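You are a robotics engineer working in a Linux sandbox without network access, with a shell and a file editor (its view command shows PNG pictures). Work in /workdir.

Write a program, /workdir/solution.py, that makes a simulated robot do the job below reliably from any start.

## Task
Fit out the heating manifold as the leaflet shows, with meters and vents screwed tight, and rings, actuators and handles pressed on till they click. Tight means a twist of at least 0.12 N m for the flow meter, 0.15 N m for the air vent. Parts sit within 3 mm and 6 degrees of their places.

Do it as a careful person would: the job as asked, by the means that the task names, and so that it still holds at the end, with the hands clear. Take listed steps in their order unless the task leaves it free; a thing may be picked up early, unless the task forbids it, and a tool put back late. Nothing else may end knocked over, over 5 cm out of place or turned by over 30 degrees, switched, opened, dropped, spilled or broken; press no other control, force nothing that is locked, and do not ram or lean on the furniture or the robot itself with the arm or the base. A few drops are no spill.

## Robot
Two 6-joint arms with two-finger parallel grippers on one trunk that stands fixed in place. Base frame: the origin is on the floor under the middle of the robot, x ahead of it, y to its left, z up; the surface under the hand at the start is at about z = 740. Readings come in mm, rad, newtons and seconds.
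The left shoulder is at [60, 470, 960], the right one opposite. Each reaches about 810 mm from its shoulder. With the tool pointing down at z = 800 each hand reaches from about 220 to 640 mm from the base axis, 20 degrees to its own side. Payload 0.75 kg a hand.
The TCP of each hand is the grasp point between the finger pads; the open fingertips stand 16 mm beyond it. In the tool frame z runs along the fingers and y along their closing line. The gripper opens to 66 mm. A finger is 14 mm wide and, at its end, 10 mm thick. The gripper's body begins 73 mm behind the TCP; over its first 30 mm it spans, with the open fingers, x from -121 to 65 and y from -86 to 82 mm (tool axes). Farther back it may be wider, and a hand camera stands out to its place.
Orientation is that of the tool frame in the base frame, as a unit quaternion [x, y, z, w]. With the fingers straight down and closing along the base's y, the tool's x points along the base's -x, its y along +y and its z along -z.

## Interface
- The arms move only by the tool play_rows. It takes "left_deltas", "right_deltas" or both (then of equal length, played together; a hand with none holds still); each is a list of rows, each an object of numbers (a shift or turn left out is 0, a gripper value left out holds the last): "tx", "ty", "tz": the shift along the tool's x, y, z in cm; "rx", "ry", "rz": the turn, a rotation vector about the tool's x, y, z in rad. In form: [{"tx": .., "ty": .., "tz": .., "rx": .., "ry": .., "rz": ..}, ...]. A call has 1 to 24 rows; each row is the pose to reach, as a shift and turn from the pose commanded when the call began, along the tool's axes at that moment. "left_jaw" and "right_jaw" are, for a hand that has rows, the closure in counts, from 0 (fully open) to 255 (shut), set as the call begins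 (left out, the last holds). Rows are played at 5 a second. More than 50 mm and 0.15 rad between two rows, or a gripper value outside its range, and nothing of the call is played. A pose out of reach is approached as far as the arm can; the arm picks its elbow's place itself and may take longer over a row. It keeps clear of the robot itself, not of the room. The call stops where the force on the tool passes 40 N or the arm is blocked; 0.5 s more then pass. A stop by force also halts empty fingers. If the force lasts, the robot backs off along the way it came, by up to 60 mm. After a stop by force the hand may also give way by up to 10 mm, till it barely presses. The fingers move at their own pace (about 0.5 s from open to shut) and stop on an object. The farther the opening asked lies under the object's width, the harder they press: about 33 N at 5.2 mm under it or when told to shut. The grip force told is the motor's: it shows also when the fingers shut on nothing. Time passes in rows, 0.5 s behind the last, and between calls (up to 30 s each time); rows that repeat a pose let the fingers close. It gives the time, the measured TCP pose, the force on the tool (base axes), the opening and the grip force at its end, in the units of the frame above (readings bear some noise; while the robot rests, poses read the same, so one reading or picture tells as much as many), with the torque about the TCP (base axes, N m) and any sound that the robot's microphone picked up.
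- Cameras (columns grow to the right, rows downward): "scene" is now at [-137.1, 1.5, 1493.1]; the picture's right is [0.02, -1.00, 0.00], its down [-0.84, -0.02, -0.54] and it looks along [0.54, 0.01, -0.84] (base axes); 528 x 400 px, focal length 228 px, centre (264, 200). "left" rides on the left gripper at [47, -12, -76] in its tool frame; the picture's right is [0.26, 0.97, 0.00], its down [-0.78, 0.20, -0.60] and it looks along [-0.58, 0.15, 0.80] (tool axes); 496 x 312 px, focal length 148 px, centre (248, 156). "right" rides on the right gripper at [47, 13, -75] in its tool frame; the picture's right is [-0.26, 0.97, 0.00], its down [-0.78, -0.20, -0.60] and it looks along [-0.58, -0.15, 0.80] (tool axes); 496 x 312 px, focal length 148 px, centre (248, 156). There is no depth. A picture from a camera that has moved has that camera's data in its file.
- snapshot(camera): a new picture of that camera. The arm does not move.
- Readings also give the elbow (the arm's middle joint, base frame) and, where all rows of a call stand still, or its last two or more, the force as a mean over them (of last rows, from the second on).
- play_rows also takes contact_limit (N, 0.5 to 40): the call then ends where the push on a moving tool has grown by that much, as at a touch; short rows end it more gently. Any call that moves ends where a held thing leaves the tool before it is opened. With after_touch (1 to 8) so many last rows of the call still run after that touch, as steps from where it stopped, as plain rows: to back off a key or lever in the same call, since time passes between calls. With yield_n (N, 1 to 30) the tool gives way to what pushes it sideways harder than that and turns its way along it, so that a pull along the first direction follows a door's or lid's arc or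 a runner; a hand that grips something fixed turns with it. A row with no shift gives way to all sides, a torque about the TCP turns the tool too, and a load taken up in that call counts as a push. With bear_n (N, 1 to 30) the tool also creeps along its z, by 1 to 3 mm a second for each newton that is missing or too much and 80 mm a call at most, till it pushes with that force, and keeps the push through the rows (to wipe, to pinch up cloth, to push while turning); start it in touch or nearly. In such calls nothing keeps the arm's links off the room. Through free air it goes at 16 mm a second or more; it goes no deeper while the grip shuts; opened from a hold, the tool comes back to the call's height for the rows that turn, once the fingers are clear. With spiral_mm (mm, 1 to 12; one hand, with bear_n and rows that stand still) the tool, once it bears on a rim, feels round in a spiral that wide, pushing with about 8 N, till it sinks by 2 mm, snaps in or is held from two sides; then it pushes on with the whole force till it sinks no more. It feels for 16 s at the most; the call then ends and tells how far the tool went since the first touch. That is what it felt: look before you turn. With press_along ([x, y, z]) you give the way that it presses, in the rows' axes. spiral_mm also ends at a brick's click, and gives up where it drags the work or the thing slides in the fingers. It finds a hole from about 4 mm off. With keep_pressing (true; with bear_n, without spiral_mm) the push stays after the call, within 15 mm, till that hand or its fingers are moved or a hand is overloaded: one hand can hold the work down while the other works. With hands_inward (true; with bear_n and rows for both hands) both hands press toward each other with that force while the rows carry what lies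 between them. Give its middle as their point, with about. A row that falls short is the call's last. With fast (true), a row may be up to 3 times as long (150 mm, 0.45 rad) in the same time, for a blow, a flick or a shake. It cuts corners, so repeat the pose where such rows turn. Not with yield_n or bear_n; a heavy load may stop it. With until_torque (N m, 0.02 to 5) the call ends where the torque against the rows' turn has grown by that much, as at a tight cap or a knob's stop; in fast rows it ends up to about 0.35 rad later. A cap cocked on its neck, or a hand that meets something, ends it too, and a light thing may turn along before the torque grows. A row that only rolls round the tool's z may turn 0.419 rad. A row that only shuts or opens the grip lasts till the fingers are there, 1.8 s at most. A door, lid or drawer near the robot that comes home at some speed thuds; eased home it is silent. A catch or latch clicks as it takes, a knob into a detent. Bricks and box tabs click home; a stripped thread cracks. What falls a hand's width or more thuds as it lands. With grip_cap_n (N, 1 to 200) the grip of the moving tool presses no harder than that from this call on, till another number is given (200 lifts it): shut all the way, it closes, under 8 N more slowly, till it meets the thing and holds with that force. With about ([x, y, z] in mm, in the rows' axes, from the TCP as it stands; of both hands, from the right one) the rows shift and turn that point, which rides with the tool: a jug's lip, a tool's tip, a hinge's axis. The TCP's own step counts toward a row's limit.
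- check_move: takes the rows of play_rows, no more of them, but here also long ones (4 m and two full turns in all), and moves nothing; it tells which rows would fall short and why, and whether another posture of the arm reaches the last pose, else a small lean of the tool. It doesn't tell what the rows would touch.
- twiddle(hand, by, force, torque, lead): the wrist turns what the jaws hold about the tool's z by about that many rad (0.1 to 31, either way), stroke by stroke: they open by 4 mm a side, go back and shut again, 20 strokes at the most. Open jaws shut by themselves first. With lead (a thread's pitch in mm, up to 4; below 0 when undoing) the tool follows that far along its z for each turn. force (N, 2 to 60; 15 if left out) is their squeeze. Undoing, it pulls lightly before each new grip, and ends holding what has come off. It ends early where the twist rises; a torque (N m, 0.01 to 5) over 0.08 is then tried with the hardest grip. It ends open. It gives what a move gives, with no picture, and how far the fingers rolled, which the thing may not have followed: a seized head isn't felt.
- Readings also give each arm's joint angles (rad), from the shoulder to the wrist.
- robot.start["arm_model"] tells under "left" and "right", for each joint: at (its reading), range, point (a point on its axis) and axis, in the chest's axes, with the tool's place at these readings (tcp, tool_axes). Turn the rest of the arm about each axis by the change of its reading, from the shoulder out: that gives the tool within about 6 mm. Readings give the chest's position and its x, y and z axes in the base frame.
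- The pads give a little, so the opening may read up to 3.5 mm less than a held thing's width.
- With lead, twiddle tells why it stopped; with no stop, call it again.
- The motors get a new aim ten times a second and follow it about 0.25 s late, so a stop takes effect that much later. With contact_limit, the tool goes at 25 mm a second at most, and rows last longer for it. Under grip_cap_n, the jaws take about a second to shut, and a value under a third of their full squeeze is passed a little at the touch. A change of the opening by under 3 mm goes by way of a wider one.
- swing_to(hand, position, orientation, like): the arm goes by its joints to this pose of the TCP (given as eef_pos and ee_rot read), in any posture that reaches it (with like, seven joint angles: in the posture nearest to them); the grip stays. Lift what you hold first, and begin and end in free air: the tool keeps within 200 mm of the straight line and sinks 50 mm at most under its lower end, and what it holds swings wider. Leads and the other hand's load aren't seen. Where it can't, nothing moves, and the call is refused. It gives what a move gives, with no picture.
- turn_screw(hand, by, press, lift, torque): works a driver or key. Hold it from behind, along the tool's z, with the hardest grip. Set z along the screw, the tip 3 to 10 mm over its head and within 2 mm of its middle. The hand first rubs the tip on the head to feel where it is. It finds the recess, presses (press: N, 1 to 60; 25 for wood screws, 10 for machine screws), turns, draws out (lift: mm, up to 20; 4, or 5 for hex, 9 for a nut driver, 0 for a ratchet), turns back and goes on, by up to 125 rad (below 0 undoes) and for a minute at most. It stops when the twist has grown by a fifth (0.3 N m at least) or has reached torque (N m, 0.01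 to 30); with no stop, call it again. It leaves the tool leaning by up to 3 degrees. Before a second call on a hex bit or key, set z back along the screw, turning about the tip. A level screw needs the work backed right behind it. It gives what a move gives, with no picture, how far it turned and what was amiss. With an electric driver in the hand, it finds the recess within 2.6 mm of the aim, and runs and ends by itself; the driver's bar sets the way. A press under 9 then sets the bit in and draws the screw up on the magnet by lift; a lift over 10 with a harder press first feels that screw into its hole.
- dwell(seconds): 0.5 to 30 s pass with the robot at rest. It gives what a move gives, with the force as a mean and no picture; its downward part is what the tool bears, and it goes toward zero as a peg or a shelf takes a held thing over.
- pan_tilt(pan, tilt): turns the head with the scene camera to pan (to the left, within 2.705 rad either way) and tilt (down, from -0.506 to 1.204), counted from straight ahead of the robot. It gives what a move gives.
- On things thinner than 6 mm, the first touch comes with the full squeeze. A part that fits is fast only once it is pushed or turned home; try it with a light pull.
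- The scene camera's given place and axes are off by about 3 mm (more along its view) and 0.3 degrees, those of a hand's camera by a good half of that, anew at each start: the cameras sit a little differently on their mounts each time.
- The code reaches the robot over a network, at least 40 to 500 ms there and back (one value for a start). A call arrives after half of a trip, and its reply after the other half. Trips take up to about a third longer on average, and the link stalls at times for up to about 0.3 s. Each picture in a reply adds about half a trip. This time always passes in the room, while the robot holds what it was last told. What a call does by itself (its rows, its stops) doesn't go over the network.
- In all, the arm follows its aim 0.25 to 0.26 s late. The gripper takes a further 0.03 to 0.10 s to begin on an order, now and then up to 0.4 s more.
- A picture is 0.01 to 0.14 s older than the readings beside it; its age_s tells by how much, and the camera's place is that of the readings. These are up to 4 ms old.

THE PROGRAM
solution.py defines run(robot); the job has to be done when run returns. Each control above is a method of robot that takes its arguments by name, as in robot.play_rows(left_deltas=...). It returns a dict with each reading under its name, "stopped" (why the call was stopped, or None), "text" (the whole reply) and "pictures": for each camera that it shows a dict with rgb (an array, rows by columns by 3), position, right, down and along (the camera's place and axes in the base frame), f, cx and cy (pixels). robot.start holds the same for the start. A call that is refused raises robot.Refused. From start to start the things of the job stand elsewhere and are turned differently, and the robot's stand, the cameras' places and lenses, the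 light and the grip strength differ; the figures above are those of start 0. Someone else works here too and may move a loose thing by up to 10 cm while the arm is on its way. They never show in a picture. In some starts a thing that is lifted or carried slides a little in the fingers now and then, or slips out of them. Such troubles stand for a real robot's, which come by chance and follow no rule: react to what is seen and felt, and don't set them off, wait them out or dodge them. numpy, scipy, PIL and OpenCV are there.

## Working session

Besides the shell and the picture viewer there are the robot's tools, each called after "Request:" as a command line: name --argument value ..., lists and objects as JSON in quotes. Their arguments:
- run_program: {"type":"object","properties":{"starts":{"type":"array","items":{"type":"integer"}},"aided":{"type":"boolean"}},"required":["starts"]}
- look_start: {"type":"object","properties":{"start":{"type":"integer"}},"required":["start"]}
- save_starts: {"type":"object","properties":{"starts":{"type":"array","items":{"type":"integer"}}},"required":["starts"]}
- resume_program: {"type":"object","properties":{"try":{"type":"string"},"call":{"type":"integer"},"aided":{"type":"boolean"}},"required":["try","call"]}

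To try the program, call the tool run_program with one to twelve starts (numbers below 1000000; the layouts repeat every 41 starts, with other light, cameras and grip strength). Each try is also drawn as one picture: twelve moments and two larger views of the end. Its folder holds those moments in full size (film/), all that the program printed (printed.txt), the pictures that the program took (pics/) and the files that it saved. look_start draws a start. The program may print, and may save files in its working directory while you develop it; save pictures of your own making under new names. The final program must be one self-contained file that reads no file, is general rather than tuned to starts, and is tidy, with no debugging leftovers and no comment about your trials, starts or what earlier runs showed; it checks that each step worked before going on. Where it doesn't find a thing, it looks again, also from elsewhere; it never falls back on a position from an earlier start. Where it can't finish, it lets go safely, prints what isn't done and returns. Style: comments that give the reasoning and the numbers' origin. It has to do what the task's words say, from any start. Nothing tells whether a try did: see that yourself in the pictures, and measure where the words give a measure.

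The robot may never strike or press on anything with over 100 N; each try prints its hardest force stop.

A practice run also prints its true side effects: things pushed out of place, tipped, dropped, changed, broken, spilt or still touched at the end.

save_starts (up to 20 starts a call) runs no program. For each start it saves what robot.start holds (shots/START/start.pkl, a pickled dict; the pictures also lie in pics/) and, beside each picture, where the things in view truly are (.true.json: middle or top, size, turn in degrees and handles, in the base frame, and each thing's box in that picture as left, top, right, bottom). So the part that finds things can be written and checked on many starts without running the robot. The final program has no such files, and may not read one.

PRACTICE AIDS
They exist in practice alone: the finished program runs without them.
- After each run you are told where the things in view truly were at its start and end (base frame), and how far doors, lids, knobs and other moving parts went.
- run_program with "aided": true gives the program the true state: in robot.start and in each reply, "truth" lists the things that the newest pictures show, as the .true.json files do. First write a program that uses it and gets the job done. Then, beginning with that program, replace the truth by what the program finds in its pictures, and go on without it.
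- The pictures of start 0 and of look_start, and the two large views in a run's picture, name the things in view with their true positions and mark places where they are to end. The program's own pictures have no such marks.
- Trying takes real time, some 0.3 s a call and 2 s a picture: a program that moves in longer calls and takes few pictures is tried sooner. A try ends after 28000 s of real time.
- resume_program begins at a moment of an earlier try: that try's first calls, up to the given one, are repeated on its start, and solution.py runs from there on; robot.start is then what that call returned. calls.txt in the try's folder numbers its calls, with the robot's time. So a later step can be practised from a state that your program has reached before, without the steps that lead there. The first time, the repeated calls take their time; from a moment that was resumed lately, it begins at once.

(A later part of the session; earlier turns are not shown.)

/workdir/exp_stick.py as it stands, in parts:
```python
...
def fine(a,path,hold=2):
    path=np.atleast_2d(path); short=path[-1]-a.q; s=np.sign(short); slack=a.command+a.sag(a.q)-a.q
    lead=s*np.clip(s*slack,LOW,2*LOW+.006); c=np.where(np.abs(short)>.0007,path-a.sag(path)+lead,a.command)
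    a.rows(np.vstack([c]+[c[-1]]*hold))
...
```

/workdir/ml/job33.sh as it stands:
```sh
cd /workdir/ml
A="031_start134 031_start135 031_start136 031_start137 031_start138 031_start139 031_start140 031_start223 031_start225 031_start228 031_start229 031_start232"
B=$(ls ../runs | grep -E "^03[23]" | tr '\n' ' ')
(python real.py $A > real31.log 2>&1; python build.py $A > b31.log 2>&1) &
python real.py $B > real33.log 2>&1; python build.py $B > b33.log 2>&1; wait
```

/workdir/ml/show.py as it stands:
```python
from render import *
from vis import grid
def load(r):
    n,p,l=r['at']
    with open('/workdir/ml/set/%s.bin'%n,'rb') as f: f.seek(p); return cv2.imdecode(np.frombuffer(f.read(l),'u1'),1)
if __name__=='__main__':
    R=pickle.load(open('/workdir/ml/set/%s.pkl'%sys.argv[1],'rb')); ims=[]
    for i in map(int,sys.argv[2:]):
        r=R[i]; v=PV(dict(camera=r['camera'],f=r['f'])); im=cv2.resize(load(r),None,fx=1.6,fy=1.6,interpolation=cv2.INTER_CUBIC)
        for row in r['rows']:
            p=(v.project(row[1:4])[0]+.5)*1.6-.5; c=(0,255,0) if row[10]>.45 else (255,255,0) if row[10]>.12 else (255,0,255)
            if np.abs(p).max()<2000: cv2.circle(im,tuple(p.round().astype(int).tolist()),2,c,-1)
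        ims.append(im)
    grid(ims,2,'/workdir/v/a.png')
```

```bash
cd /workdir/ml; cat fine.py; echo ------; cat det.py; wc -l b31.log b33.log
```

```text
"""the net that corrects a guessed pose"""
from common import *
ZOOM=np.array([.76,1.6,1.5,.88,.8,1.15,1.02,1.02,1.25,1.3,1.5,1.5,1.0,1.0,1.3,.6,.7]); N=64; NK=17
SPEC=((4,32,48,2,9),(2,56,64,2,9),(2,48,96,1,9),(4,144,192,2,1),(1,15,0,0,1)); NCOND=NK*3+4
CW=np.array([1.3,1,1.3,.9,1.2,1.4,1.,1.,1.3,.5,.9,1.,1.2,.5,.07,.04,.4])
def cross(a,b): return a[:,[1,2,0]]*b[:,[2,0,1]]-a[:,[2,0,1]]*b[:,[1,2,0]]
def dot(a,b): return (a*b).sum(1,keepdims=True)
def rot(a,r): t=np.sqrt(dot(r,r))+1e-9; k=r/t; return a*np.cos(t)+cross(k,a)*np.sin(t)+k*dot(k,a)*(1-np.cos(t))
def canon(k,eye,c,a,w,flip):
    """chart axes (n,3,3 columns), distance and condition"""
    z=unit(c-eye); rg=norm(c-eye); hd=((k==6)|(k==7))[:,None]
    a=np.where((k==1)[:,None]&(dot(a,z)>0),-a,a); y=np.where(hd,cross(z,w),-(a-z*dot(a,z))); y=unit(y+1e-6*cross(z,np.array([[.3,.5,.8]]))); y=np.where(dot(y,a)>0,-y,y); x=cross(y,z)*flip[:,None]
    w=np.where(dot(w,x)<0,-w,w); A=np.stack([x,y,z],2); la=np.einsum('ni,nij->nj',a,A); lw=np.einsum('ni,nij->nj',w,A)*hd
    cond=np.zeros((len(k),NCOND),F32); i=np.arange(len(k)); cond[i,k]=1; cond[i,NK+k]=la[:,1]; cond[i,2*NK+k]=la[:,2]; cond[:,-4]=la[:,0]; cond[:,-3]=lw[:,0]; cond[:,-2]=lw[:,2]; cond[:,-1]=100/rg-.6
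    return A,rg*ZOOM[k],cond,la,lw
def weights(rows,rg):
    k=rows[:,0].astype(int); return CW[k]*(rows[:,10]>.35)*(rg<450)*np.where(rg>300,.25,1)*np.where((rg<125)&(k<9),3.5,1)*np.where(rows[:,11]>1.5,rows[:,11]**.6,1)*((k>8)|(rows[:,4]==rows[:,4])|(rows[:,7]==rows[:,7]))
def samples(r,rgb,rng,n,aug=True,level=None):
    rows=r['rows'].astype(float); eye=r['camera'][:3,3]; d=rows[:,1:4]-eye; RG=norm(d); w=weights(rows,RG)
    if w.sum()==0: return []
    n=min(n,int(w.sum()*1.2)+2); i=rng.choice(len(w),n,p=w/w.sum()); k=rows[i,0].astype(int); c=rows[i,1:4]; a=rows[i,4:7]; l=rows[i,7:10]; rg=RG[i]; z=unit(d[i]); hd=(k==6)|(k==7)
    a=np.where((k==1)[:,None],l,a); a=np.where(((k>8)&(k<16))[:,None],EZ,a); a=np.where(((k==12)|(k==13))[:,None],r.get('bar',-EY),a); w=np.where(hd[:,None],l,EX)
    u=rng.random(n) if level is None else np.full(n,level); lv=(u>.5).astype(int)+(u>.82); land=(k>8)&(k<16)
    e=rng.normal(size=(n,3))*(np.array([1.1,2.6,4.5])[lv]/np.minimum(ZOOM[k],1.2))[:,None]; e+=np.nan_to_num(a)*(rng.normal(size=n)*7*(lv==2)*(k<9)*(rng.random(n)<.5))[:,None]; c0=eye+unit(c+e-eye)*(rg*np.exp(rng.normal(size=n)*np.array([.02,.05,.09])[lv]))[:,None]
    t=rng.normal(size=(n,3))*np.where(land,.03,np.array([.055,.17,.42])[lv])[:,None]; wild=(u>.93)&~land&(k<16); t[wild]=unit(t[wild])*rng.uniform(.5,1.9,(wild.sum(),1)); t=np.where((wild&hd)[:,None],w*rng.uniform(-3.14,3.14,(n,1))+.25*t/3,t); a0,w0=rot(a,t),rot(w,t)
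    a0=np.where(((k<9)&(rng.random(n)<np.where((k==3)|(k==8),.33,.16)))[:,None],-a0,a0)
    seen=np.ones(n); H=r.get('hard',()); neg=np.flatnonzero(rng.random(n)<((.26 if len(H) else .11) if level is None else 0))
    for j in neg:
        if len(H) and rng.random()<.65:
            p=np.exp(np.minimum(H[:,10],2)*.5)*np.where(H[:,0]>14,.25,1); h=H[rng.choice(len(H),p=p/p.sum())].astype(float); k[j]=int(h[0]); c0[j]=h[1:4]+rng.normal(size=3)*2.5
            if norm(c0[j]-eye)<330 and rng.random()<.3 and h[3]<860: c0[j]=eye+(c0[j]-eye)*np.exp(rng.normal(0,.1))
            a0[j]=unit(h[4:7]+rng.normal(size=3)*.15) if k[j]!=15 else EZ; w0[j]=unit(h[7:10]+rng.normal(size=3)*.1); seen[j]=-1 if k[j]>14 and not(-520<(c0[j]-r['board'])[1]<330 and r['leaf']) else 0; continue
        m=rng.random(); k[j]=kk=rng.integers(NK) if m<.8 else k[j]
        if m>.4: zz=unit(np.r_[(rng.uniform([0,0],[496,312])-[247.5,155.5])/r['f'],1])@r['camera'][:3,:3].T if m<.8 else unit(z[j]+rng.normal(size=3)*22/rg[j]); c0[j]=eye+zz*(np.clip((eye[2]-rng.uniform(750,860))/max(-zz[2],.3),80,450) if m<.8 and m>.45 else rng.uniform(75,110) if m<.45 else rg[j])
        same=(rows[:,0]==kk)&(rows[:,10]>.05); zz=unit(c0[j]-eye); bad=same.any() and (norm(d[same]-(d[same]@zz)[:,None]*zz)<14/min(ZOOM[kk],1)).any()
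        b=c0[j]-r['board']; seen[j]=-1 if bad or (kk>14 and not(-520<b[1]<400 and r['leaf'])) else 0; a0[j]=EZ if rng.random()<.5 or 8<kk<16 else unit(rng.normal(size=3)); w0[j]=unit(np.cross(a0[j],rng.normal(size=3)))
    A,dist,cond,la,lw=canon(k,eye,c0,a0,w0,rng.choice([-1,1],n)); loc=lambda v:np.einsum('ni,nij->nj',v,A); l=loc(z); ta,tw=loc(a),loc(w)
    back=(k<9)[:,None]&(dot(ta,la)<0); ta=np.where(back,-ta,ta); tw=np.where(dot(tw,lw)<0,-tw,tw); T=np.zeros((n,15),F32); T[:,13]=back[:,0]&(k!=1); T[:,14]=np.nan_to_num(a[:,2])<.9; T[:,0]=seen; T[:,1:3]=2*dist[:,None]*l[:,:2]/np.maximum(1+l[:,2:],.01)/4; T[:,3]=np.log(rg/norm(c0-eye))*12; T[:,4:7]=(ta-la)*4; T[:,7:10]=(tw-lw)*4*hd[:,None]
    T[:,10]=k; T[:,11]=np.where(k>8,2,rows[i,11]!=float(F32(1.001))); T[:,12]=rg
    return [(colour(chart_image(rgb,r['camera'],r['f'],A[j],dist[j],N),rng,aug),cond[j],T[j]) for j in range(n) if seen[j]>=0]
# outputs: 0 seen, 1:3 shift (4 px), 3 log range (1/12), 4:7 axis (1/4), 7:10 wing (1/4), 10:14 log spreads (shift, range, axis across, axis along)
GROUPS=((slice(1,3),.06,1.),(slice(3,4),.04,.8),(slice(4,6),.03,.8),(slice(6,7),.04,.6))
def loss(o,T,S):
    o=o.reshape(len(T),-1); g=np.zeros_like(o); seen=T[:,0]; p=1/(1+np.exp(-np.clip(o[:,0],-20,20))); g[:,0]=(p-seen)*np.where(seen>0,1,3)*3; k=T[:,10]; part=((k<9)|(k==16))*seen; e=o[:,:10]-T[:,:10]; E=[]
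    S['fn']+=((p<.5)*seen).sum(); S['fp']+=((p>.5)*(1-seen)).sum(); S['pos']+=seen.sum(); S['neg']+=(1-seen).sum()+1e-9
    for j,(sl,fl,w) in enumerate(GROUPS):
        m=(seen if j<2 else part)*np.where(k>13,.4,1)*(1-.6*T[:,13]); d=np.sqrt((e[:,sl]**2).sum(1)+(fl*.5)**2); sg=np.exp(np.clip(o[:,10+j]-1.5,-6,2)); wt=m*w/(sg+fl)**.7; g[:,sl]=e[:,sl]*(wt/d)[:,None]; g[:,10+j]=m*np.clip(1-d/sg,-3,1)*.35; E.append(d)
        if j==2: d=np.sqrt((e[:,7:10]**2).sum(1)+.0004); g[:,7:10]=e[:,7:10]*(wt*((k==6)|(k==7))/d)[:,None]
    two=seen*(k<9)*(k!=1); q=1/(1+np.exp(-np.clip(o[:,14],-20,20))); g[:,14]=two*(q-T[:,13])*np.where((k==3)|(k==8),5,3)
    S.setdefault('F',[]).append(np.c_[k,T[:,11],(q>.5)!=T[:,13],np.abs(q-T[:,13])>.95][two*T[:,14]>0])
    S.setdefault('E',[]).append(np.c_[T[:,10:13],E[0]*4/ZOOM[k.astype(int)],E[1]/12*100,E[2]/4*57,E[3]/4*57][(seen>0)&(T[:,13]==0)])
    return g.reshape(len(T),1,1,-1)
def fmt(S):
    E=np.vstack(S['E']); o='fn %.3f fp %.3f'%(S['fn']/S['pos'],S['fp']/S['neg'])
    for tag,m in(('R',E[:,1]==1),('S',(E[:,1]==0)&(E[:,2]>125)),('H',(E[:,1]==0)&(E[:,2]<125)),('HR',(E[:,1]==1)&(E[:,2]<125)),('M',(E[:,1]==2)&(E[:,0]<14))): o+=' |%s %.2f %.1f%%'%(tag,*np.median(E[m,3:5],0))+(' %.1f %.1f'%tuple(np.median(E[m,5:],0)) if tag!='M' else '')
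    F=np.vstack(S['F']); o+=' |flip'
    for m in(F[:,0]==8,F[:,0]==3,(F[:,0]!=8)&(F[:,0]!=3)): o+=' %.1f/%.1f'%tuple(100*F[m&(F[:,1]==1),2:].mean(0))
    return o
def batch(b): return (np.stack([c[j] for c in b]) for j in range(3))
if __name__=='__main__':
    A=args(batch=64,every=1000); R,Rv=sets(A.val); pw=np.array([(A.runw if r['at'][0][0]=='R' else 1.)*(1.5 if r['real'] else 1) for r in R]); pw/=pw.sum(); rng=np.random.default_rng(0); val=[]
    for r in [Rv[i] for i in rng.integers(len(Rv),size=700)]: val+=[(np.round((c[0]+1.8)*255/4).astype('u1'),*c[1:]) for c in samples(r,load(r),rng,5,False,.6)]
    def make_step(rng):
        buf=[]; order=[]
        def one(P,G,S):
            for _ in range(A.batch//16):
                while len(buf)<500:
                    if not order: order.extend(rng.choice(len(R),2000,p=pw))
                    r=R[order.pop()]; buf.extend(samples(r,load(r),rng,12))
                b=[]
                for j in rng.integers(480,size=16): buf[j],buf[-1]=buf[-1],buf[j]; b.append(buf.pop())
                x,c,T=batch(b); keep=[]; net.backward(P,keep,c,loss(net.forward(P,x,c,keep),T,S),G)
        return one
    def report(P,S):
        Sv=defaultdict(float); Sv['neg']=1
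        for j in range(0,len(val),16): x,c,T=batch(val[j:j+16]); loss(net.forward(P,colour(x,0,False),c),T,Sv)
        return fmt(S)+'  VAL '+fmt(Sv)[18:]
    P0=pickle.load(open(A.init,'rb')); P0[-1]=[np.pad(p,((0,0),(0,15-p.shape[1]))) for p in P0[-1]]
    print(len(R),'pictures'); fit(A,P0,make_step,report)
------
"""the net that proposes things; weights tied under quarter turns"""
from common import *
NC,NO=17,9; SPEC=((4,32,32,2,9),(2,64,64,4,9),(1,96,192,1,1),(1,NC*NO,0,0,1))
CW=np.array([1.2,1,1.5,.8,1.2,1.3,1.3,1.3,1.2,.45,.9,1.1,1.1,.5,.15,.2,.6])
def crop(r,rgb,rng,n,aug=True):
    rows=r['rows']; cam=r['camera']; eye=cam[:3,3]; d=rows[:,1:4]-eye; rg=norm(d); d=d/rg[:,None]; k=rows[:,0].astype(int); vis=rows[:,10]
    w=CW[k]*(vis>.4)*(rg<480)*np.where(rg<125,.08,1)*np.where((rows[:,11]==1)&(k<9),1.5,1)*np.where(rows[:,11]>1.5,rows[:,11],1)
    H=r.get('hard',())
    if len(H) and rng.random()<.3:
        p=np.exp(np.minimum(H[:,10],2)*.5)*np.where(H[:,0]>14,.25,1); h=H[rng.choice(len(H),p=p/p.sum())]; z=unit(h[1:4]-eye); dist=np.clip((eye[2]-775)*1.1*2/(1+max(-z[2],.5)),90,480)*np.exp(rng.uniform(-.2,.15)); jit=n*.2
    elif rng.random()<.15 or w.sum()==0:
        z=unit(np.r_[(rng.uniform([0,0],[496,312])-[247.5,155.5])/r['f'],1])@cam[:3,:3].T; dist=np.clip((eye[2]-rng.uniform(750,820))/max(-z[2],.45),90,480); jit=0
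    else:
        i=rng.choice(len(w),p=w/w.sum()); z=d[i]; dist=rg[i]*np.exp(rng.uniform(-.36,.3)+(rng.uniform(0,.22) if 8<k[i]<14 else 0)); jit=n*.25
    x=unit(np.cross(z,rng.normal(size=3))); y=np.cross(z,x); z=unit(z+(x*rng.uniform(-1,1)+y*rng.uniform(-1,1))*jit/dist); x=unit(x-z*(x@z)); axes=np.c_[x,np.cross(z,x)*rng.choice([-1,1]),z]
    x=colour(chart_image(rgb,cam,r['f'],axes,dist,n),rng,aug)
    l=d@axes; p=l[:,:2]/np.maximum(1+l[:,2:],1e-3); px=2*dist*p+(n-1)/2; sc=dist*(1+(p*p).sum(1))/rg; m=n//8
    T=np.zeros((m,m,NC),F32); W=np.ones((m,m,NC),F32); regs=[]; cx=np.arange(m)*8+3.5; b=eye+z*dist-r['board']
    if not(-520<b[1]<330 and r['leaf']): W[...,16]=0
    if b[1]>420: W[...,15]=0
    if r.get('partial'): W*=.1
    use=np.flatnonzero((np.abs(px-(n-1)/2)<n/2+12).all(1)&(vis>.06)&(sc>.4)&(sc<2.3)); pos=[]
    for i in use:
        dx,dy=px[i,0]-cx,px[i,1]-cx; dd=np.hypot(dx[None],dy[:,None]); edge=n/2-np.abs(px[i]-(n-1)/2).max(); good=vis[i]>.4 and .62<sc[i]<1.75 and rg[i]<520 and edge>3
        W[...,k[i]][dd<(11 if good else 16)]=0
        if good: pos.append((i,dx,dy,dd,edge))
    for i,dx,dy,dd,edge in pos:
        T[...,k[i]][dd<6.5]=1; W[...,k[i]][dd<6.5]=1; iy,ix=np.nonzero(dd<10.5); t=np.full((len(ix),NO),np.nan,F32); t[:,1]=dx[ix]/8; t[:,2]=dy[iy]/8; t[:,3]=np.log(sc[i])*5
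        def local(a): a=a@axes; return a-(l[i]+EZ)*(a@(l[i]+EZ))/(1+l[i,2])+2*EZ*(a@l[i])
        if rows[i,4]==rows[i,4]: t[:,4:7]=local(rows[i,4:7])
        if rows[i,7]==rows[i,7]:
            a=local(rows[i,7:10])
            if k[i]==1: t[:,4:7]=a*-np.sign(a[2])
            else: t[:,7:]=a[0]**2-a[1]**2,2*a[0]*a[1]
        ww=np.where(dd[iy,ix]<6.5,1,.35); regs.append((iy,ix,k[i],t,ww/ww.sum()*(.3 if k[i] in(14,15) else 1)*np.clip(edge/24,.2,1)*min(vis[i]+.2,1),rows[i,11]!=F32(1.001)))
    return x,T,W,regs
LW=np.array([0,1.2,1.2,.7,2.5,2.5,2.5,1.6,1.6],F32)
def loss(out,batch,S):
    shape=out.shape; out=out.reshape(*shape[:3],NC,NO); g=np.zeros_like(out); T=np.stack([b[1] for b in batch]); W=np.stack([b[2] for b in batch]); p=1/(1+np.exp(-np.clip(out[...,0],-25,25))); e=p-T
    g[...,0]=W*e*np.where(T>0,1.,np.abs(e)*.9+.1)*1.5; S['heat']+=float((W*e*e).sum()); S['n']+=len(batch); S['fp']+=float(((p>.3)*(W>0)*(T==0)).sum())
    R=[(np.full(len(r[0]),j),r[0],r[1],np.full(len(r[0]),r[2]),r[3],r[4],np.full(len(r[0]),r[5]),np.full(len(r[0]),p[j,r[0],r[1],r[2]].max())) for j,b in enumerate(batch) for r in b[3] if len(r[0])]
    if R:
        j,iy,ix,k,t,w,real,top=(np.concatenate(c) for c in zip(*R)); o=out[j,iy,ix,k]; e=np.nan_to_num(o-t); err=np.hypot(e[:,1],e[:,2])*8; gr=np.zeros_like(e)
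        for sl,delta in((slice(1,3),.06),(slice(3,4),.06),(slice(4,7),.04),(slice(7,9),.05)): gr[:,sl]=e[:,sl]/np.sqrt((e[:,sl]**2).sum(1,keepdims=True)+delta**2)
        np.add.at(g,(j,iy,ix,k),gr*LW*w[:,None].astype(F32))
        for tag,m in(('R',real&(k<9)),('S',~real),('M',(k>8)&(k<14))):
            S[tag+'w']+=w[m].sum(); S[tag+'miss']+=(w*(top<.3))[m].sum()*100; S[tag+'off']+=(w*err)[m].sum(); S[tag+'sc']+=(w*np.abs(e[:,3])*20)[m].sum(); S[tag+'ax']+=(w*norm(e[:,4:7])*57)[m].sum()
    return g.reshape(shape)
def stream(R,pw,rng,n,per):
    buf=[]
    while True:
        for i in rng.choice(len(R),512,p=pw):
            rgb=load(R[i]); buf+=[crop(R[i],rgb,rng,n) for _ in range(per)]
            while len(buf)>(200 if n==96 else 30): j=rng.integers(len(buf)); buf[j],buf[-1]=buf[-1],buf[j]; yield buf.pop()
def fmt(S): return 'heat %.3f fp %.3f '%(S['heat']/S['n'],S['fp']/S['n'])+' '.join('|%s %.1f%% %.2f %.1f %.1f'%(t,*(S[t+k]/max(S[t+'w'],1e-9) for k in('miss','off','sc','ax'))) for t in 'RSM')
def sides(P):
    c=3; out=[]
    for l in P: out.append(int(round(np.sqrt(len(l[0])/c)))); c=l[-1].shape[1] if len(l)==3 else l[0].shape[1]
    return out
def quarter(w,f,first,k):
    """the weights (f*f*cin, cout) for the copy turned by k quarters"""
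    w=np.rot90(w.reshape(f,f,-1,w.shape[-1]),k); return (w if first else np.roll(w,k*w.shape[2]//4,2)).reshape(-1,w.shape[-1])
def make_tie(P):
    fs=sides(P); n=len(P)
    def tie(i,j,g):
        if i==n-1: return g
        q=g.shape[1]//4
        if j==1: return np.tile(g.reshape(len(g),4,q).mean(1),4)
        f=fs[i] if j==0 else 1; b=sum(quarter(g[:,k*q:(k+1)*q],f,i==0,-k) for k in range(4))*F32(.25)
        return np.hstack([quarter(b,f,i==0,k) for k in range(4)])
    return tie
if __name__=='__main__':
    A=args(batch=12,every=1000); R,Rv=sets(A.val); pw=np.array([(A.runw if r['at'][0][0]=='R' else 1.)*(1.5 if r['real'] else 1) for r in R]); pw/=pw.sum(); rng=np.random.default_rng(0); val=[]
    for r in [Rv[i] for i in rng.integers(len(Rv),size=500)]: c=crop(r,load(r),rng,96,False); val.append((np.round((c[0]+1.8)*255/4).astype('u1'),*c[1:]))
    if A.init: P0=pickle.load(open(A.init,'rb')); tie=make_tie(P0)
    else:
        P0=net.init(SPEC,1,rng); tie=make_tie(P0); P0=[[tie(i,j,p)*F32(2) for j,p in enumerate(l)] for i,l in enumerate(P0)]; P0[-1][1][0,::NO]=-5
    def make_step(rng):
        small,big=stream(R,pw,rng,96,5),stream(R,pw,rng,160,2)
        def one(P,G,S):
            for src,cnt in [(small,4)]*(A.batch//6)+[(big,1)]*(A.batch//12):
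                b=[next(src) for _ in range(cnt)]; keep=[]; c=np.ones((cnt,1),F32); out=net.forward(P,np.stack([c[0] for c in b]),c,keep); net.backward(P,keep,c,loss(out,b,S),G)
        return one
    def report(P,S):
        Sv=defaultdict(float)
        for j in range(0,len(val),4): loss(net.forward(P,colour(np.stack([c[0] for c in val[j:j+4]]),0,False),np.ones((4,1),F32)),val[j:j+4],Sv)
        return fmt(S)+'  VAL '+fmt(Sv)
    print(len(R),'pictures'); fit(A,P0,make_step,report,tie)
0 b31.log
0 total
wc: b33.log: No such file or directory
```

```bash
cd /workdir/ml; cat common.py; cat > job34.sh <<'E'
cd /workdir/ml
while pgrep -f job33.sh >/dev/null; do sleep 5; done
python fine.py f3.pkl --init F.pkl --steps 28000 --lr 1.2e-3 --runw 2 --val S116,R033_start172 > f3.log 2>&1
E
nohup bash job34.sh >/dev/null 2>&1 &
```

```text
import os; os.environ['OMP_NUM_THREADS']=os.environ['OPENBLAS_NUM_THREADS']='1'
from show import *
import net,glob,multiprocessing as mp
from collections import defaultdict
cv2.setNumThreads(1)
_g={}
def chart_image(rgb,cam,f,axes,dist,n):
    if n not in _g: a=np.arange(n,dtype=F32)-F32((n-1)/2); u,v=np.meshgrid(a,a); _g[n]=np.stack([u.ravel(),v.ravel(),np.ones(n*n,F32),(u*u+v*v).ravel()])
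    M=((cam[:3,:3].T@axes)[:,[0,1,2,2]]*[1/dist,1/dist,1,-1/(4*dist*dist)]).astype(F32); r=M@_g[n]; z=F32(f)/np.maximum(r[2],F32(.05))
    return cv2.remap(rgb,(r[0]*z+F32(247.5)).reshape(n,n),(r[1]*z+F32(155.5)).reshape(n,n),cv2.INTER_LINEAR)
_r=np.random.default_rng(5); LUTS=[(np.clip((np.arange(256)[:,None]/255)**np.exp(_r.normal(0,.1))*np.exp(_r.normal(0,.12)+_r.normal(0,.03,3)),0,1)*4-1.8).reshape(256,1,3).astype(F32) for _ in range(500)]
SATS=[(s*np.eye(3)+(1-s)/3).astype(F32) for s in np.exp(_r.normal(0,.13,50))]
def colour(im,rng,aug=True):
    if not aug: return im.astype(F32)*F32(4/255)-F32(1.8)
    u=rng.random(4)
    if u[0]<.1: im=cv2.GaussianBlur(im,(0,0),.5+6*u[0])
    x=cv2.LUT(im,LUTS[int(u[1]*500)]); return cv2.transform(x,SATS[int(u[3]*50)]) if u[2]<.4 else x
def ns(G):
    X=G/(np.linalg.norm(G)+1e-9); t=X.shape[0]>X.shape[1]; X=X.T if t else X
    for _ in range(5): A=X@X.T; X=3.4445*X+(-4.775*A+2.0315*A@A)@X
    return X.T if t else X
def views(buf,P0):
    a=np.frombuffer(buf,F32); o=0; out=[]
    for l in P0:
        out.append([])
        for p in l: out[-1].append(a[o:o+p.size].reshape(p.shape)); o+=p.size
    return out
def sets(val):
    R,Rv=[],[]
    for f in sorted(glob.glob('/workdir/ml/set/*.pkl')): (Rv if os.path.basename(f)[:-4] in val.split(',') else R).extend(r for r in pickle.load(open(f,'rb')) if 'real' in r)
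    return R,Rv
def args(**d):
    import argparse; ap=argparse.ArgumentParser(); ap.add_argument('out'); ap.add_argument('--init')
    for k,v in dict(dict(steps=2000,lr=2e-3,wd=.03,every=500,val='S116,S117',runw=1.,warm=150),**d).items(): ap.add_argument('--'+k,type=type(v),default=v)
    return ap.parse_args()
def fit(A,P0,make_step,report,tie=None):
    """make_step(rng) gives a function that adds one batch's gradient"""
    n=sum(p.size for l in P0 for p in l); print(n,'weights',flush=True); ctx=mp.get_context('fork'); pb=ctx.RawArray('f',n); gb=[ctx.RawArray('f',n) for _ in range(2)]; bar=ctx.Barrier(2); P=views(pb,P0); GG=[views(g,P0) for g in gb]
    for l,m in zip(P,P0):
        for p,q in zip(l,m): p[...]=q
    def worker(me):
        one=make_step(np.random.default_rng([me,int(time.time())])); S=defaultdict(float); t0=time.time(); mine=[(i,j) for i in range(len(P)) for j in range(len(P[i])) if i%2==me]
        M={k:np.zeros_like(P[k[0]][k[1]]) for k in mine}; V={k:np.zeros_like(M[k]) for k in mine}; flat=np.frombuffer(gb[me],F32)
        for step in range(1,A.steps+1):
            flat[:]=0; one(P,GG[me],S); bar.wait(); lr=A.lr*min(step/A.warm,1,(1-step/(A.steps+1))/.8+.003)
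            for i,j in mine:
                g=GG[0][i][j]+GG[1][i][j]; p=P[i][j]; m=M[i,j]; v=V[i,j]
                if not np.isfinite(g).all(): continue
                if tie: g=tie(i,j,g)
                if j!=1 and i<len(P)-1: m*=F32(.95); m+=g; p*=F32(1-lr*A.wd); p-=F32(lr*.2*np.sqrt(max(g.shape)))*ns(g+F32(.95)*m)
                else: m+=F32(.1)*(g-m); v+=F32(.005)*(g*g-v); p-=F32(lr*(1.5 if j==1 else .3))*m/(np.sqrt(v/F32(1-.995**step))+F32(1e-3))
                if tie and step%50==0: p[...]=tie(i,j,p)
            bar.wait()
            if me==0 and (step%A.every==0 or step==A.steps): print(step,int(time.time()-t0),report(P,S),flush=True); S.clear(); pickle.dump([[p.copy() for p in l] for l in P],open(A.out,'wb'))
    ctx.Process(target=worker,args=(1,),daemon=True).start(); worker(0)
```

```bash
cd /workdir; cat src/g_plan.py
```

```text
from f_scene import *  # DEV

# ---------------------------------------------------------------- room for the hand

def box_points(low, high, step):
    """Points on the faces of a box."""
    axes = [np.linspace(a, b, int(np.ceil((b - a) / step)) + 1) for a, b in zip(low, high)]
    grid = np.stack(np.meshgrid(*axes), -1).reshape(-1, 3)
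    return grid[((grid == low) | (grid == high)).any(1)]


# The gripper in the tool frame. Fingers: shut, but thickened by the least play of 3.5 mm a side.
# Body: the rail, the hand's camera, the housing on the other side, and the wrist.
FINGERS = np.array([[x, side * y, z] for z in (16, 11, 5, -2, -10, -19, -29, -40, -51, -62, -73) for side in (-1, 1)
                    for x in finger_half_width(z) * np.linspace(-1, 1, 3 if z > -5 else 5)
                    for y in (0.01, 3.5 + finger_thickness(z))], np.float32)
BODY = np.vstack([box_points(np.array(low), np.array(high), 24) for low, high in (
    ((-20, -84, -80), (20, 84, PALM)), ((35, -22, -73), (58, 22, -72)), ((64, -22, -90), (65, 22, -83)),
    ((-121, -24, -97), (-38, 24, -96)), ((-121, -24, -135), (-120, 24, -116)),
    ((-38, -35, -225), (32, 35, -90)))]).astype(np.float32)
BODY = BODY[np.unique(np.round(BODY / 12), axis=0, return_index=True)[1]]


def finger_points(tools, widths):
    """The fingers at these poses, set for parts of these widths."""
    tools = tools.astype(np.float32)
    spread = (np.asarray(widths)[..., None] / 2 * tools[..., :3, 1]).astype(np.float32)
    return apply(tools, FINGERS) + np.sign(FINGERS[:, 1:2]) * spread[..., None, :]


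class Heights:
    """A plan of how high things stand, 1 mm a cell, widened by several margins."""

    CORNER, SHAPE = np.array([100, -850]), (780, 1600)
    MARGINS = (1.5, 3.5, 5.5, 8.5, 16.5)
    PLAY = (3.5, 4.5, 5.5, 7.0)      # how far beside a part each finger opens, for each of the first four
    TRAVEL_FLOOR = TABLE_Z + 98      # over a flow meter on the board, in case one has been moved

    def __init__(self, solids):
        plan = np.full(self.SHAPE, 10 * TABLE_Z, np.uint16)      # in tenths of a millimetre
        for solid in sorted(solids, key=lambda s: s[:, 2].max()):
            outline = cv2.convexHull(np.round(16 * (solid[:, :2] - self.CORNER)[:, ::-1]).astype(np.int32))
            cv2.fillConvexPoly(plan, outline, round(10 * solid[:, 2].max()), shift=4)
        self.plans = [cv2.dilate(plan, np.ones((3, 3)))]
        for step in np.diff(self.MARGINS).astype(int):
            disc = norm(pixel_grid((-step, -step), (2 * step + 1,) * 2)) < step + 0.4
            self.plans.append(cv2.dilate(self.plans[-1], disc.astype(np.uint8)))

    def cells(self, points):
        rows, columns = (np.clip(points[..., k] + np.float32(0.5 - self.CORNER[k]), 0, self.SHAPE[k] - 1).astype(np.int32) for k in (0, 1))
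        return rows * self.SHAPE[1] + columns

    def gap(self, points, level):
        """How far a set of points (last but one axis) stays above everything."""
        return (points[..., 2] - np.float32(0.1) * self.plans[level].take(self.cells(points))).min(-1)

    def room(self, tools, widths, eased=0):
        """For each pose the number of margins (0 to 4) by which the fingers pass; 0 if the body doesn't.

        The more the limits are eased (0 to 2), the closer the hand may come to things.
        """
        room = np.zeros(len(tools), int)
        left = np.flatnonzero(self.gap(apply(tools.astype(np.float32), BODY), 3 - eased) > 6 - 2.7 * eased)
        fingers = finger_points(tools[left], np.broadcast_to(widths, len(tools))[left])
        for level in range(4):
            free = self.gap(fingers, level) > (1.2, -1.5, -2.5)[eased]
            left, fingers = left[free], fingers[free]
            room[left] += 1
        return room

    def free_to_travel(self, tools, arm):
        """Whether the hand and its load keep well clear of everything at these poses."""
        points = [finger_points(tools, arm.opening), apply(tools, BODY)]
        if arm.load:
            points.append(apply(tools @ arm.load.pose, arm.load.kind.points))
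        points = np.concatenate(points, -2)
        points[..., 0] = np.maximum(points[..., 0], TRUNK_FRONT + 20)      # the robot keeps clear of its trunk by itself
        return (self.gap(points, 4) > 14) & (points[..., 2].min(-1) > self.TRAVEL_FLOOR)

    def spots(self, radius, table_edge):
        """Places on the table or the board with level ground within a radius, and how far that reaches."""
        plan = self.plans[0][::4, ::4]
        level = (cv2.morphologyEx(plan, cv2.MORPH_GRADIENT, np.ones((2, 2))) == 0) & (plan < 10 * (TABLE_Z + BOARD_HEIGHT + 1))
        level[:max(0, int(table_edge + 10 - self.CORNER[0]) // 4)] = False
        reach = 4 * cv2.distanceTransform(level.astype(np.uint8), cv2.DIST_L2, 5)
        cells = np.argwhere(reach > radius)
        return np.column_stack([4 * cells + self.CORNER, plan[tuple(cells.T)] / 10]), reach[tuple(cells.T)]


# ---------------------------------------------------------------- grasps and plans
#
# Plans are compared by a cost in which 1 is about as bad as leaning the hand by 45 degrees.

# tool: the tool's pose in the part's frame as the fingers come; held: the same once they have shut.
# width: what they shut to; span: what they have to clear when open.
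GRASP = np.dtype([("tool", float, (4, 4)), ("held", float, (4, 4)), ("width", float), ("span", float), ("cost", float)])


def square_grasps(kind):
    """The grasps that close squarely across a part's axis; the fingers may come at any angle to it.

    Held at 45 degrees, a lying part is brought upright by leaning the hand over from one side to the other.
    """
    found = []
    x, z = np.meshgrid(np.arange(-27, 27.1), np.arange(0.25, kind.length, 0.5) - kind.length / 2)
    # A handle may be held across its thickness, at the hub or on a wing, or by the wings' ends.
    for across, aside in ((0, 0), (0, -21), (0, 21), (1, 0)) if kind.winged else ((1, 0),):
        # How far the part stands out toward a finger, over the plane in which the finger lies.
        relief = np.zeros_like(x)
        for s in kind.stack:
            half = s[across] * (np.abs(x) < s[1 - across]) if kind.winged else np.sqrt(np.maximum(s[0] ** 2 - x ** 2, 0))
            relief = np.maximum(relief, half * (z > s[-2]) * (z < s[-1]))
        points, relief = np.column_stack([x[relief > 0], 0 * x[relief > 0], z[relief > 0]]), relief[relief > 0]
        side = pose(np.zeros(3), turn((1 - across) * np.pi / 2 * EZ))
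        for slant, hold, depth in itertools.product(range(-144, 145, 8), kind.holds, (0, 4, 8, 11, 14.5)):
            along = turn(slant * DEG * EY) @ -EZ
            tool = tool_pose(aside * EX + (hold - kind.length / 2) * EZ - depth * along, along, EY)
            u, _, w = apply(inverse(tool), points).T
            inside = np.minimum(FINGER_TIP - w, finger_half_width(w) - np.abs(u))
            half = relief[inside > -1.5].max()
            touched = (inside > 0.5) & (w > -10) & (relief > half - 0.15)
            if not touched.any() or w.min() < PALM + 14:
                continue
            # A short line of contact lets the part swivel, and one near the pad's rim may be missed.
            line, margin = np.ptp(points[touched, 2]), inside[touched].max()
            if line >= 5 and margin >= 2.4:
                # Thin stems and wings, a handle's span and a hexagon's corners are poor holds.
                poor = half > 25 or half < 5 or (kind is METER and half > 12)
                found.append((side @ tool, side @ tool, 2 * half, 2 * half,
                              0.25 * max(0, 6 - margin) + 0.15 * max(0, 9 - line)
                              + 0.01 * abs(hold - kind.holds[0]) + 0.8 * poor + 0.05 * abs(aside)))
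    return np.array(found, GRASP)


def awkward_grasps(kind, square):
    """Grasps that only serve to get a hemmed-in part into the open."""
    # With half the usual play, or askew, so that closing swings a slim part into line; a light
    # handle gives way the most.
    found = [(tool, held, width, span - 3.5, cost + 1.5) for tool, held, width, span, cost in square]
    slim = square[square["width"] < 24]
    for tip, swivel in itertools.product((0, -17, 17, -28, 28), (0, -17, 17)) if kind.winged else ((-17, 0), (17, 0)):
        askew = np.hypot(tip, swivel) * DEG
        twist = pose(8 * EZ) @ pose(np.zeros(3), turn([tip * DEG, 0, swivel * DEG])) @ pose(-8 * EZ)
        # The pads meet the part over some 16 mm, which takes that much more opening.
        found += [(tool @ twist, held, width, (span + 16 * np.sin(askew)) / np.cos(askew), cost + 1.5 + 2 * askew)
                  for tool, held, width, span, cost in slim if askew]
    # End to end along the part's axis; a handle by the height of one wing.
    ends = [([0, y, 3.5], 14) for y in (-17, 17)] if kind.winged else [([0, 0, 0], kind.length)] * (kind.length < 55)
    for (middle, width), azimuth, depth in itertools.product(ends, range(0, 360, 15) if kind.winged else [0], (6, 10, 13.5)):
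        along = heading(azimuth * DEG)
        tool = tool_pose(middle - depth * along, along, EZ)
        found.append((tool, tool, width, width, 1.5 + 0.05 * depth))
    return np.array(found, GRASP)


def frames_of(kind, placed):
    """All the poses in which a part would look as it does at this one."""
    frames = placed @ kind.symmetries
    return np.concatenate([frames, frames @ pose(np.zeros(3), turn(np.pi * EY))]) if kind is RING else frames


CAP_TILT = 14 * DEG      # enough for the upper rim to lead the lower one by 8 mm
STRAIGHT_UP = pose([60 * EZ])


def tipped(frame, tilt):
    """A level cap's pose once it has been turned about its upper inner rim, so that its lower rim stands back."""
    rim = frame[:3, 3] - CAP.length / 2 * frame[:3, 2] + 17 * EZ
    return pose(rim, turn(tilt * np.cross(frame[:3, 2], EZ))) @ shifted(frame, -rim)


class Plan:
    """To take a thing, seen as lying in a frame, with an arm by a grasp; cost counts all that follows, too."""

    def __init__(self, cost, thing, arm, grasp, frame):
        self.cost, self.thing, self.arm, self.grasp, self.frame = cost, thing, arm, grasp, frame
        self.seat = None      # where to fit it, or else ...
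        self.rest = None      # ... the pose at which to set it down, or else ...
        self.avoid = None     # ... it goes anywhere in the open, maybe away from this point


class Drag:
    """To press on a thing with shut fingers, from a tool pose, and slide it along the ground by a shift."""

    def __init__(self, cost, thing, arm, start, shift):
        self.cost, self.thing, self.arm, self.start, self.shift = cost, thing, arm, start, shift


class Planner:
    DETOUR = 2.5         # setting a part down and taking it up again
    EASY = 3.2           # up to this, a part is taken as it lies

    def __init__(self, scene, arms):
        self.scene, self.arms = scene, arms
        self.square = {kind: square_grasps(kind) for kind in KINDS}
        self.any_grasp = {kind: np.concatenate([square, awkward_grasps(kind, square)]) for kind, square in self.square.items()}
        self.setbacks = []      # tool poses at which something went wrong

    def rate(self, arms, heights, tools, spans, away=STRAIGHT_UP, eased=0):
        """Each arm's cost of working at these tool poses; inf where the hand can't, or can't make the moves away.

        Plans are made with stricter limits than they are carried out with (eased), as no grip comes out quite as planned.
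        """
        costs = np.full((len(arms), len(tools)), np.inf)
        lean, skew = np.arccos(np.clip(-tools[:, 2, 2], -1, 1)), np.abs(tools[:, 2, 1])
        left = np.flatnonzero((lean < (58 + 5 * eased) * DEG) & (skew < 0.7 + 0.05 * eased))
        for arm, row in zip(arms, costs):
            q = arm.joints(np.concatenate([[tools[left]], away[:, None] @ tools[left]]))
            # Leave the joints some room for corrections, more so where the elbow or the wrist is nearly straight.
            slack = np.minimum(q - JOINT_LOW, JOINT_HIGH - q).min((0, 2))
            straight = np.minimum(q[..., 2] - 0.48, q[..., 4] - 0.32).min(0)
            strain = np.maximum(0, 1 - straight / 0.38) + 0.15 * np.abs(q[0, :, 3]) + 0.04 * np.abs(q[0, :, 5])
            row[left] = np.where((slack > 0.06 - 0.028 * eased) & (straight > -0.04 * eased), strain, np.inf)
        left = np.flatnonzero(np.isfinite(costs).any(0))
        passed = [tools[left], *(move @ tools[left] for move in away if move[2, 2] < 0.99)]      # a tilt needs room of its own
        room = np.min([heights.room(t, np.broadcast_to(spans, len(tools))[left], eased) for t in passed], 0)
        costs[:, left] += np.array([np.inf, 2.5, 1.0, 0.3, 0.0])[room] + (lean[left] / (45 * DEG)) ** 2 + 1.5 * skew[left]
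        for setback in self.setbacks:
            distance, rotation = apart(tools[left], setback)
            costs[:, left] += 1.2 * np.exp(-(distance / 20) ** 2 - (rotation / 0.6) ** 2)
        return costs

    def options(self, heights, kind, placed, grasps, away=STRAIGHT_UP, eased=0):
        """For each arm and grasp, the least cost of holding a part at this pose, and the frame that gives it."""
        frames = frames_of(kind, placed)
        table = np.stack([self.rate(self.arms, heights, (batch[:, None] @ grasps["tool"]).reshape(-1, 4, 4),
                                    np.tile(grasps["span"], len(batch)), away, eased).reshape(len(self.arms), len(batch), -1)
                          for batch in np.split(frames, max(1, len(frames) // 12))], 1).reshape(len(self.arms), len(frames), -1)
        return table.min(1), frames[table.argmin(1)]

    def takings(self, thing, grasps, gone=(), eased=0):
        """The options for taking a thing up, if some other things were gone."""
        seat = self.scene.seat_around(thing)
        return self.options(Heights(self.scene.solids([thing, *gone], seat)), thing.kind, thing.pose, grasps, self.away_from(seat), eased)

    def fittings(self, seat, gone):
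        """For each arm and square grasp, the cost of fitting a part held so, if some things were gone."""
        grasps = self.square[seat.kind]
        return grasps["cost"] + self.options(Heights(self.scene.solids(gone, seat)), seat.kind, self.scene.seat_pose(seat),
                                             grasps, self.away_from(seat))[0]

    def away_from(self, seat):
        """The moves that take a part from a seat, or from the ground, back along the way by which it comes."""
        if seat is None:
            return STRAIGHT_UP
        placed = self.scene.seat_pose(seat)
        if seat.kind is CAP:
            hooking = tipped(shifted(placed, 15 * placed[:3, 2] + 4 * EZ), CAP_TILT)
            return np.array([hooking @ inverse(placed), pose((seat.mouth + 12) * placed[:3, 2] + 10 * EZ)])
        return pose([(seat.mouth + 40) * EZ])

    def resting_places(self, heights, kind, tilts, arm=None, avoid=None):
        """(cost, pose) for setting a part down, maybe by a given arm: where both get at it, and where either does with ease."""
        places = []
        for tilt in tilts:
            upright = tilt in (0, 180)
            spots, reach = heights.spots(12 + (kind.radius if upright else norm(kind.points).max()), self.scene.table_edge)
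            # Near the table's edge a part might roll off, and near the manifold it would be in the way.
            costs = np.maximum(60 - reach, 0) / 40 + np.maximum(self.scene.table_edge + 90 - spots[:, 0], 0) / 50
            costs[~self.scene.in_work_area(spots) | (apply(inverse(self.scene.manifold.pose), spots)[:, 0] > -235)] = np.inf
            if arm:
                costs += np.maximum(norm(spots[:, :2] - arm.shoulder[:2]) - 560, 0) / 3
            if avoid is not None:
                costs += np.maximum(230 - norm(spots[:, :2] - avoid[:2]), 0) / 15
            # An upright hand works best from 330 to 530 mm from its shoulder.
            stretch = [(np.maximum(np.abs(norm(spots[:, :2] - a.shoulder[:2]) - 430) - 100, 0) / 90) ** 2 for a in self.arms]
            for strain in [sum(stretch)] * (6 if upright else 2) + stretch * (2 if upright else 1):
                if not np.isfinite(costs).any():
                    break
                best = np.argmin(costs + strain)
                for azimuth in np.arange(0, 180 if upright else 360, 30) if kind.winged or not upright else (0,):
                    rotation = turn(azimuth * DEG * EZ) @ turn(tilt * DEG * EY)
                    places.append((costs[best] + kind.rests[tilt], pose(spots[best] + kind.lowest(rotation) * EZ, rotation)))
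                costs[norm(spots - spots[best]) < 35] = np.inf
        return places

    def fitting(self, thing, seat):
        """The first step of the best way to get a thing onto a seat, or None."""
        kind, grasps = thing.kind, self.square[thing.kind]
        taking, frames = self.takings(thing, grasps)
        if np.isinf(taking).all():
            return None
        heights, holding = Heights(self.scene.solids([thing])), grasps["cost"]
        fitting = self.fittings(seat, [thing])
        total, rests = taking + fitting, np.full(taking.shape, None)
        places, tables = [], []
        # Resting places are dear to rate, so each batch is only tried if the plan is still poor.
        for batch, good in (([0], self.DETOUR), ([tilt for tilt in kind.rests if tilt], 2 * self.DETOUR + 2)):
            if total.min() < fitting.min() + good + 0.5:
                break
            more = self.resting_places(heights, kind, batch)
            places, tables = places + more, tables + [self.options(heights, kind, rest, grasps)[0] for _, rest in more]
            if not places:
                continue
            onward, table = fitting, np.array(tables)
            for _ in range(3):      # the cost from having it in hand, with up to three more stops
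                from_place = (table + onward).min((1, 2)) + [cost for cost, _ in places] + self.DETOUR
                by_place = table + holding + from_place[:, None, None]
                onward = np.minimum(fitting, by_place.min(0))
            better = taking + by_place.min(0) < total
            total, rests = np.where(better, taking + by_place.min(0), total), np.where(better, by_place.argmin(0), rests)
        best = np.unravel_index(total.argmin(), total.shape)
        if np.isinf(total[best]):
            return None
        plan = Plan(total[best], thing, self.arms[best[0]], grasps[best[1]], frames[best])
        plan.seat, plan.rest = (seat, None) if rests[best] is None else (None, places[rests[best]][1])
        return plan

    def moving(self, thing, avoid=None, eased=0):
        """The best way to take a thing by any grasp at all and put it in the open, or None."""
        grasps = self.any_grasp[thing.kind]
        costs, frames = self.takings(thing, grasps, eased=eased)
        costs = costs + grasps["cost"]
        best = np.unravel_index(costs.argmin(), costs.shape)
        if np.isinf(costs[best]):
            return None
        plan = Plan(costs[best], thing, self.arms[best[0]], grasps[best[1]], frames[best])
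        plan.avoid = avoid
        return plan

    def clearing(self, thing, grasps):
        """A plan that moves another part out of the way to a thing, if that makes taking it much easier."""
        def ease(gone):
            return (self.takings(thing, grasps, gone)[0] + grasps["cost"]).min()

        # A leaning hand reaches over parts up to 230 mm away.
        gone = sorted((t for t in self.scene.parts() if t is not thing and norm(t.middle - thing.middle) < 230),
                      key=lambda t: -norm(t.middle - thing.middle))
        now, freed = ease([]), ease(gone)
        if now < self.EASY or not freed + 1.5 < now:
            return None
        for other in list(gone):
            if ease([t for t in gone if t is not other]) <= min(max(freed + 0.7, self.EASY), now - 1.5):
                gone.remove(other)
        return min(filter(None, (self.moving(other, thing.middle) for other in gone)), key=lambda plan: plan.cost, default=None)

    def dragging(self, thing):
        """The best way to slide a thing that is out of any good grasp's reach to a better place, or None."""
        kind, grasps, shut = thing.kind, self.square[thing.kind], -7      # shut fingers need no play
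        heights, points = Heights(self.scene.solids([thing])), apply(thing.pose, np.vstack([kind.points, kind.points / 2]))

        def rate(tools):
            """The fingertips may sink by 4 mm under the thing's top."""
            return np.minimum(*(self.rate(self.arms, heights, shifted(tools, -4 * EZ), shut, eased=e) + 1.5 * e for e in (1, 2)))

        # The fingertips' lowest corner is set on the thing's top; the nearer to its middle, the less it tips.
        tools = np.array([pointing_down(0 * EZ, yaw * DEG, lean * DEG * heading(azimuth * DEG)) for yaw in range(0, 360, 10)
                          for lean in range(0, 57, 7) for azimuth in range(0, 360, 12 if lean else 360)])
        corners = finger_points(tools, shut)
        lowness = np.exp(corners[..., 2:].min(1, keepdims=True) - corners[..., 2:])
        tools = shifted(tools, -(lowness * corners).sum(1) / lowness.sum(1))
        top = points[points[:, 2] > points[:, 2].max() - 1]
        asides = np.unique(np.round(np.multiply.outer([0, 0.3, 0.5, 0.7], top[::len(top) // 6 + 1] - top.mean(0)).reshape(-1, 3) / 5), axis=0) * 5
        starts = np.concatenate([shifted(tools, top.mean(0) + aside) for aside in asides])
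        tipping = np.repeat(0.01 * norm(asides) ** 2, len(tools))
        best = np.argsort(np.concatenate([rate(batch).min(0) for batch in np.split(starts, len(asides))]) + tipping)[:300]
        starts, tipping, drags = starts[best], tipping[best], []
        for way in heading(np.arange(0, 360, 20) * DEG):
            costs = rate(starts)
            for length in range(15, 121, 15):
                # Under the load the sticking joints fall some 10 mm short.
                end, shift = shifted(thing.pose, length * way), (length + 10) * way
                costs = np.maximum(costs, rate(shifted(starts, shift)))
                if heights.gap(points + length * way, 0) < -3 or end[0, 3] < self.scene.table_edge + 50 or np.isinf(costs).all():
                    break
                ease = min((self.options(heights, kind, end, grasps)[0] + grasps["cost"]).min(), 12)
                k, i = np.unravel_index((costs + tipping).argmin(), costs.shape)
                nearer = norm(thing.middle - self.arms[k].shoulder) - norm(end[:3, 3] - self.arms[k].shoulder)
                if ease < 12 or nearer > 0:
                    drags.append(Drag(3 + (costs[k, i] + tipping[i] + ease) / 2 - nearer / 100, thing, self.arms[k], starts[i], shift))
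        return min(drags, key=lambda drag: drag.cost, default=None)

    def blockers(self, seat):
        """The loose parts that have got onto a seat, or else those that hem it in."""
        near = [t for t in self.scene.parts() if norm(t.middle - self.scene.seat_pose(seat)[:3, 3]) < 150]
        now = self.fittings(seat, []).min() if near else 0
        return ([t for t in near if self.scene.seat_around(t) is seat]
                or [t for t in near if now > self.EASY and self.fittings(seat, [t]).min() + 2 < now])

    def freeing(self, thing, avoid=None):
        """The best way to get a thing that can't be fitted from where it lies into the open, or None."""
        plan = self.clearing(thing, self.square[thing.kind]) or self.moving(thing, avoid)
        if (not plan or plan.cost > 4.5) and thing.middle[2] < TABLE_Z + 60:
            plan = min(filter(None, (plan, self.dragging(thing))), key=lambda plan: plan.cost, default=None)
        return plan or self.clearing(thing, self.any_grasp[thing.kind]) or self.moving(thing, avoid, eased=1)

    def next_step(self, seat):
        """What to do next for a seat, or None."""
        blockers = self.blockers(seat)
        for thing in blockers:
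            plan = self.freeing(thing, thing.middle)
            if plan:
                return plan
        if any(self.scene.seat_around(thing) is seat for thing in blockers):
            return None
        things = self.scene.parts(seat.kind)
        plans = [self.fitting(thing, seat) for thing in things]
        # Something seen only once may be a mistake.
        plan = min(filter(None, plans), key=lambda plan: plan.cost + 2 * max(0, 2 - plan.thing.belief), default=None)
        if plan:
            return self.clearing(plan.thing, self.square[seat.kind]) or plan
        return next(filter(None, map(self.freeing, things)), None)
```

```bash
cd /workdir; grep -ho "heard[^.]*\." runs/031_*/calls.log | sort | uniq -c | sort -rn | head -12; grep -n "pop" runs/031_start140/calls.log | cut -c1-400; cat show.sh; cat ed.py; cat lg.py
```

```text
524:524 950.7 play_rows {'right_deltas': 1, 'right_jaw': 89} 46.6 42.4 [329.3, 505.2, 1061.0] [500.6, -241.6, 878.2] [-0.4, 0.9, 0.5] [2.0, 1.3, -0.3] heard: pop
show () 
{ 
    awk -v a=$2 -v b=$3 '{n=substr($1,2)+0; if(n>=a&&n<=b&&!/twist/)print}' runs/$1/log.txt | sed -E 's/ t[0-9]+ c[0-9]+\]/]/' | cut -c1-${4:-190}
}
def sub(f,a,b,n=1):
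    s=open(f).read(); assert s.count(a)==n,(f,a,s.count(a)); open(f,'w').write(s.replace(a,b))
def between(f,a,b,new):
    s=open(f).read(); assert s.count(a)==1,(f,a,s.count(a)); i=s.index(a); j=s.index(b,i); open(f,'w').write(s[:i]+new+s[j:])
A,B,C,D,E,F,G,H,I=('/workdir/src/%s.py'%n for n in('a_base','b_arm','c_calib','d_kit','e_net','f_scene','g_plan','h_work','i_job'))
"""summary of runs: python lg.py 027"""
import sys,glob,re
for d in sorted(glob.glob('/workdir/runs/%s*'%sys.argv[1])):
    try: L=open(d+'/log.txt').read().split('\n')
    except FileNotFoundError: continue
    print('==',d.split('/')[-1],'done',sum('] DONE' in l for l in L),'picks',sum('goes for' in l for l in L))
    last=None;n=0
    for l in L:
        b=l.partition('] ')[2] if l.startswith('[') else l
        if not l or b.startswith(('  ','twist','DONE','calibration','board ')) or 'goes for' in b: continue
        if b==last: n+=1; continue
        if n: print('      x',n+1)
        last=b;n=0; print('  ',re.sub(r' t\d+ c\d+\]',']',l)[:170] if 'END' not in l else l[:170])
```

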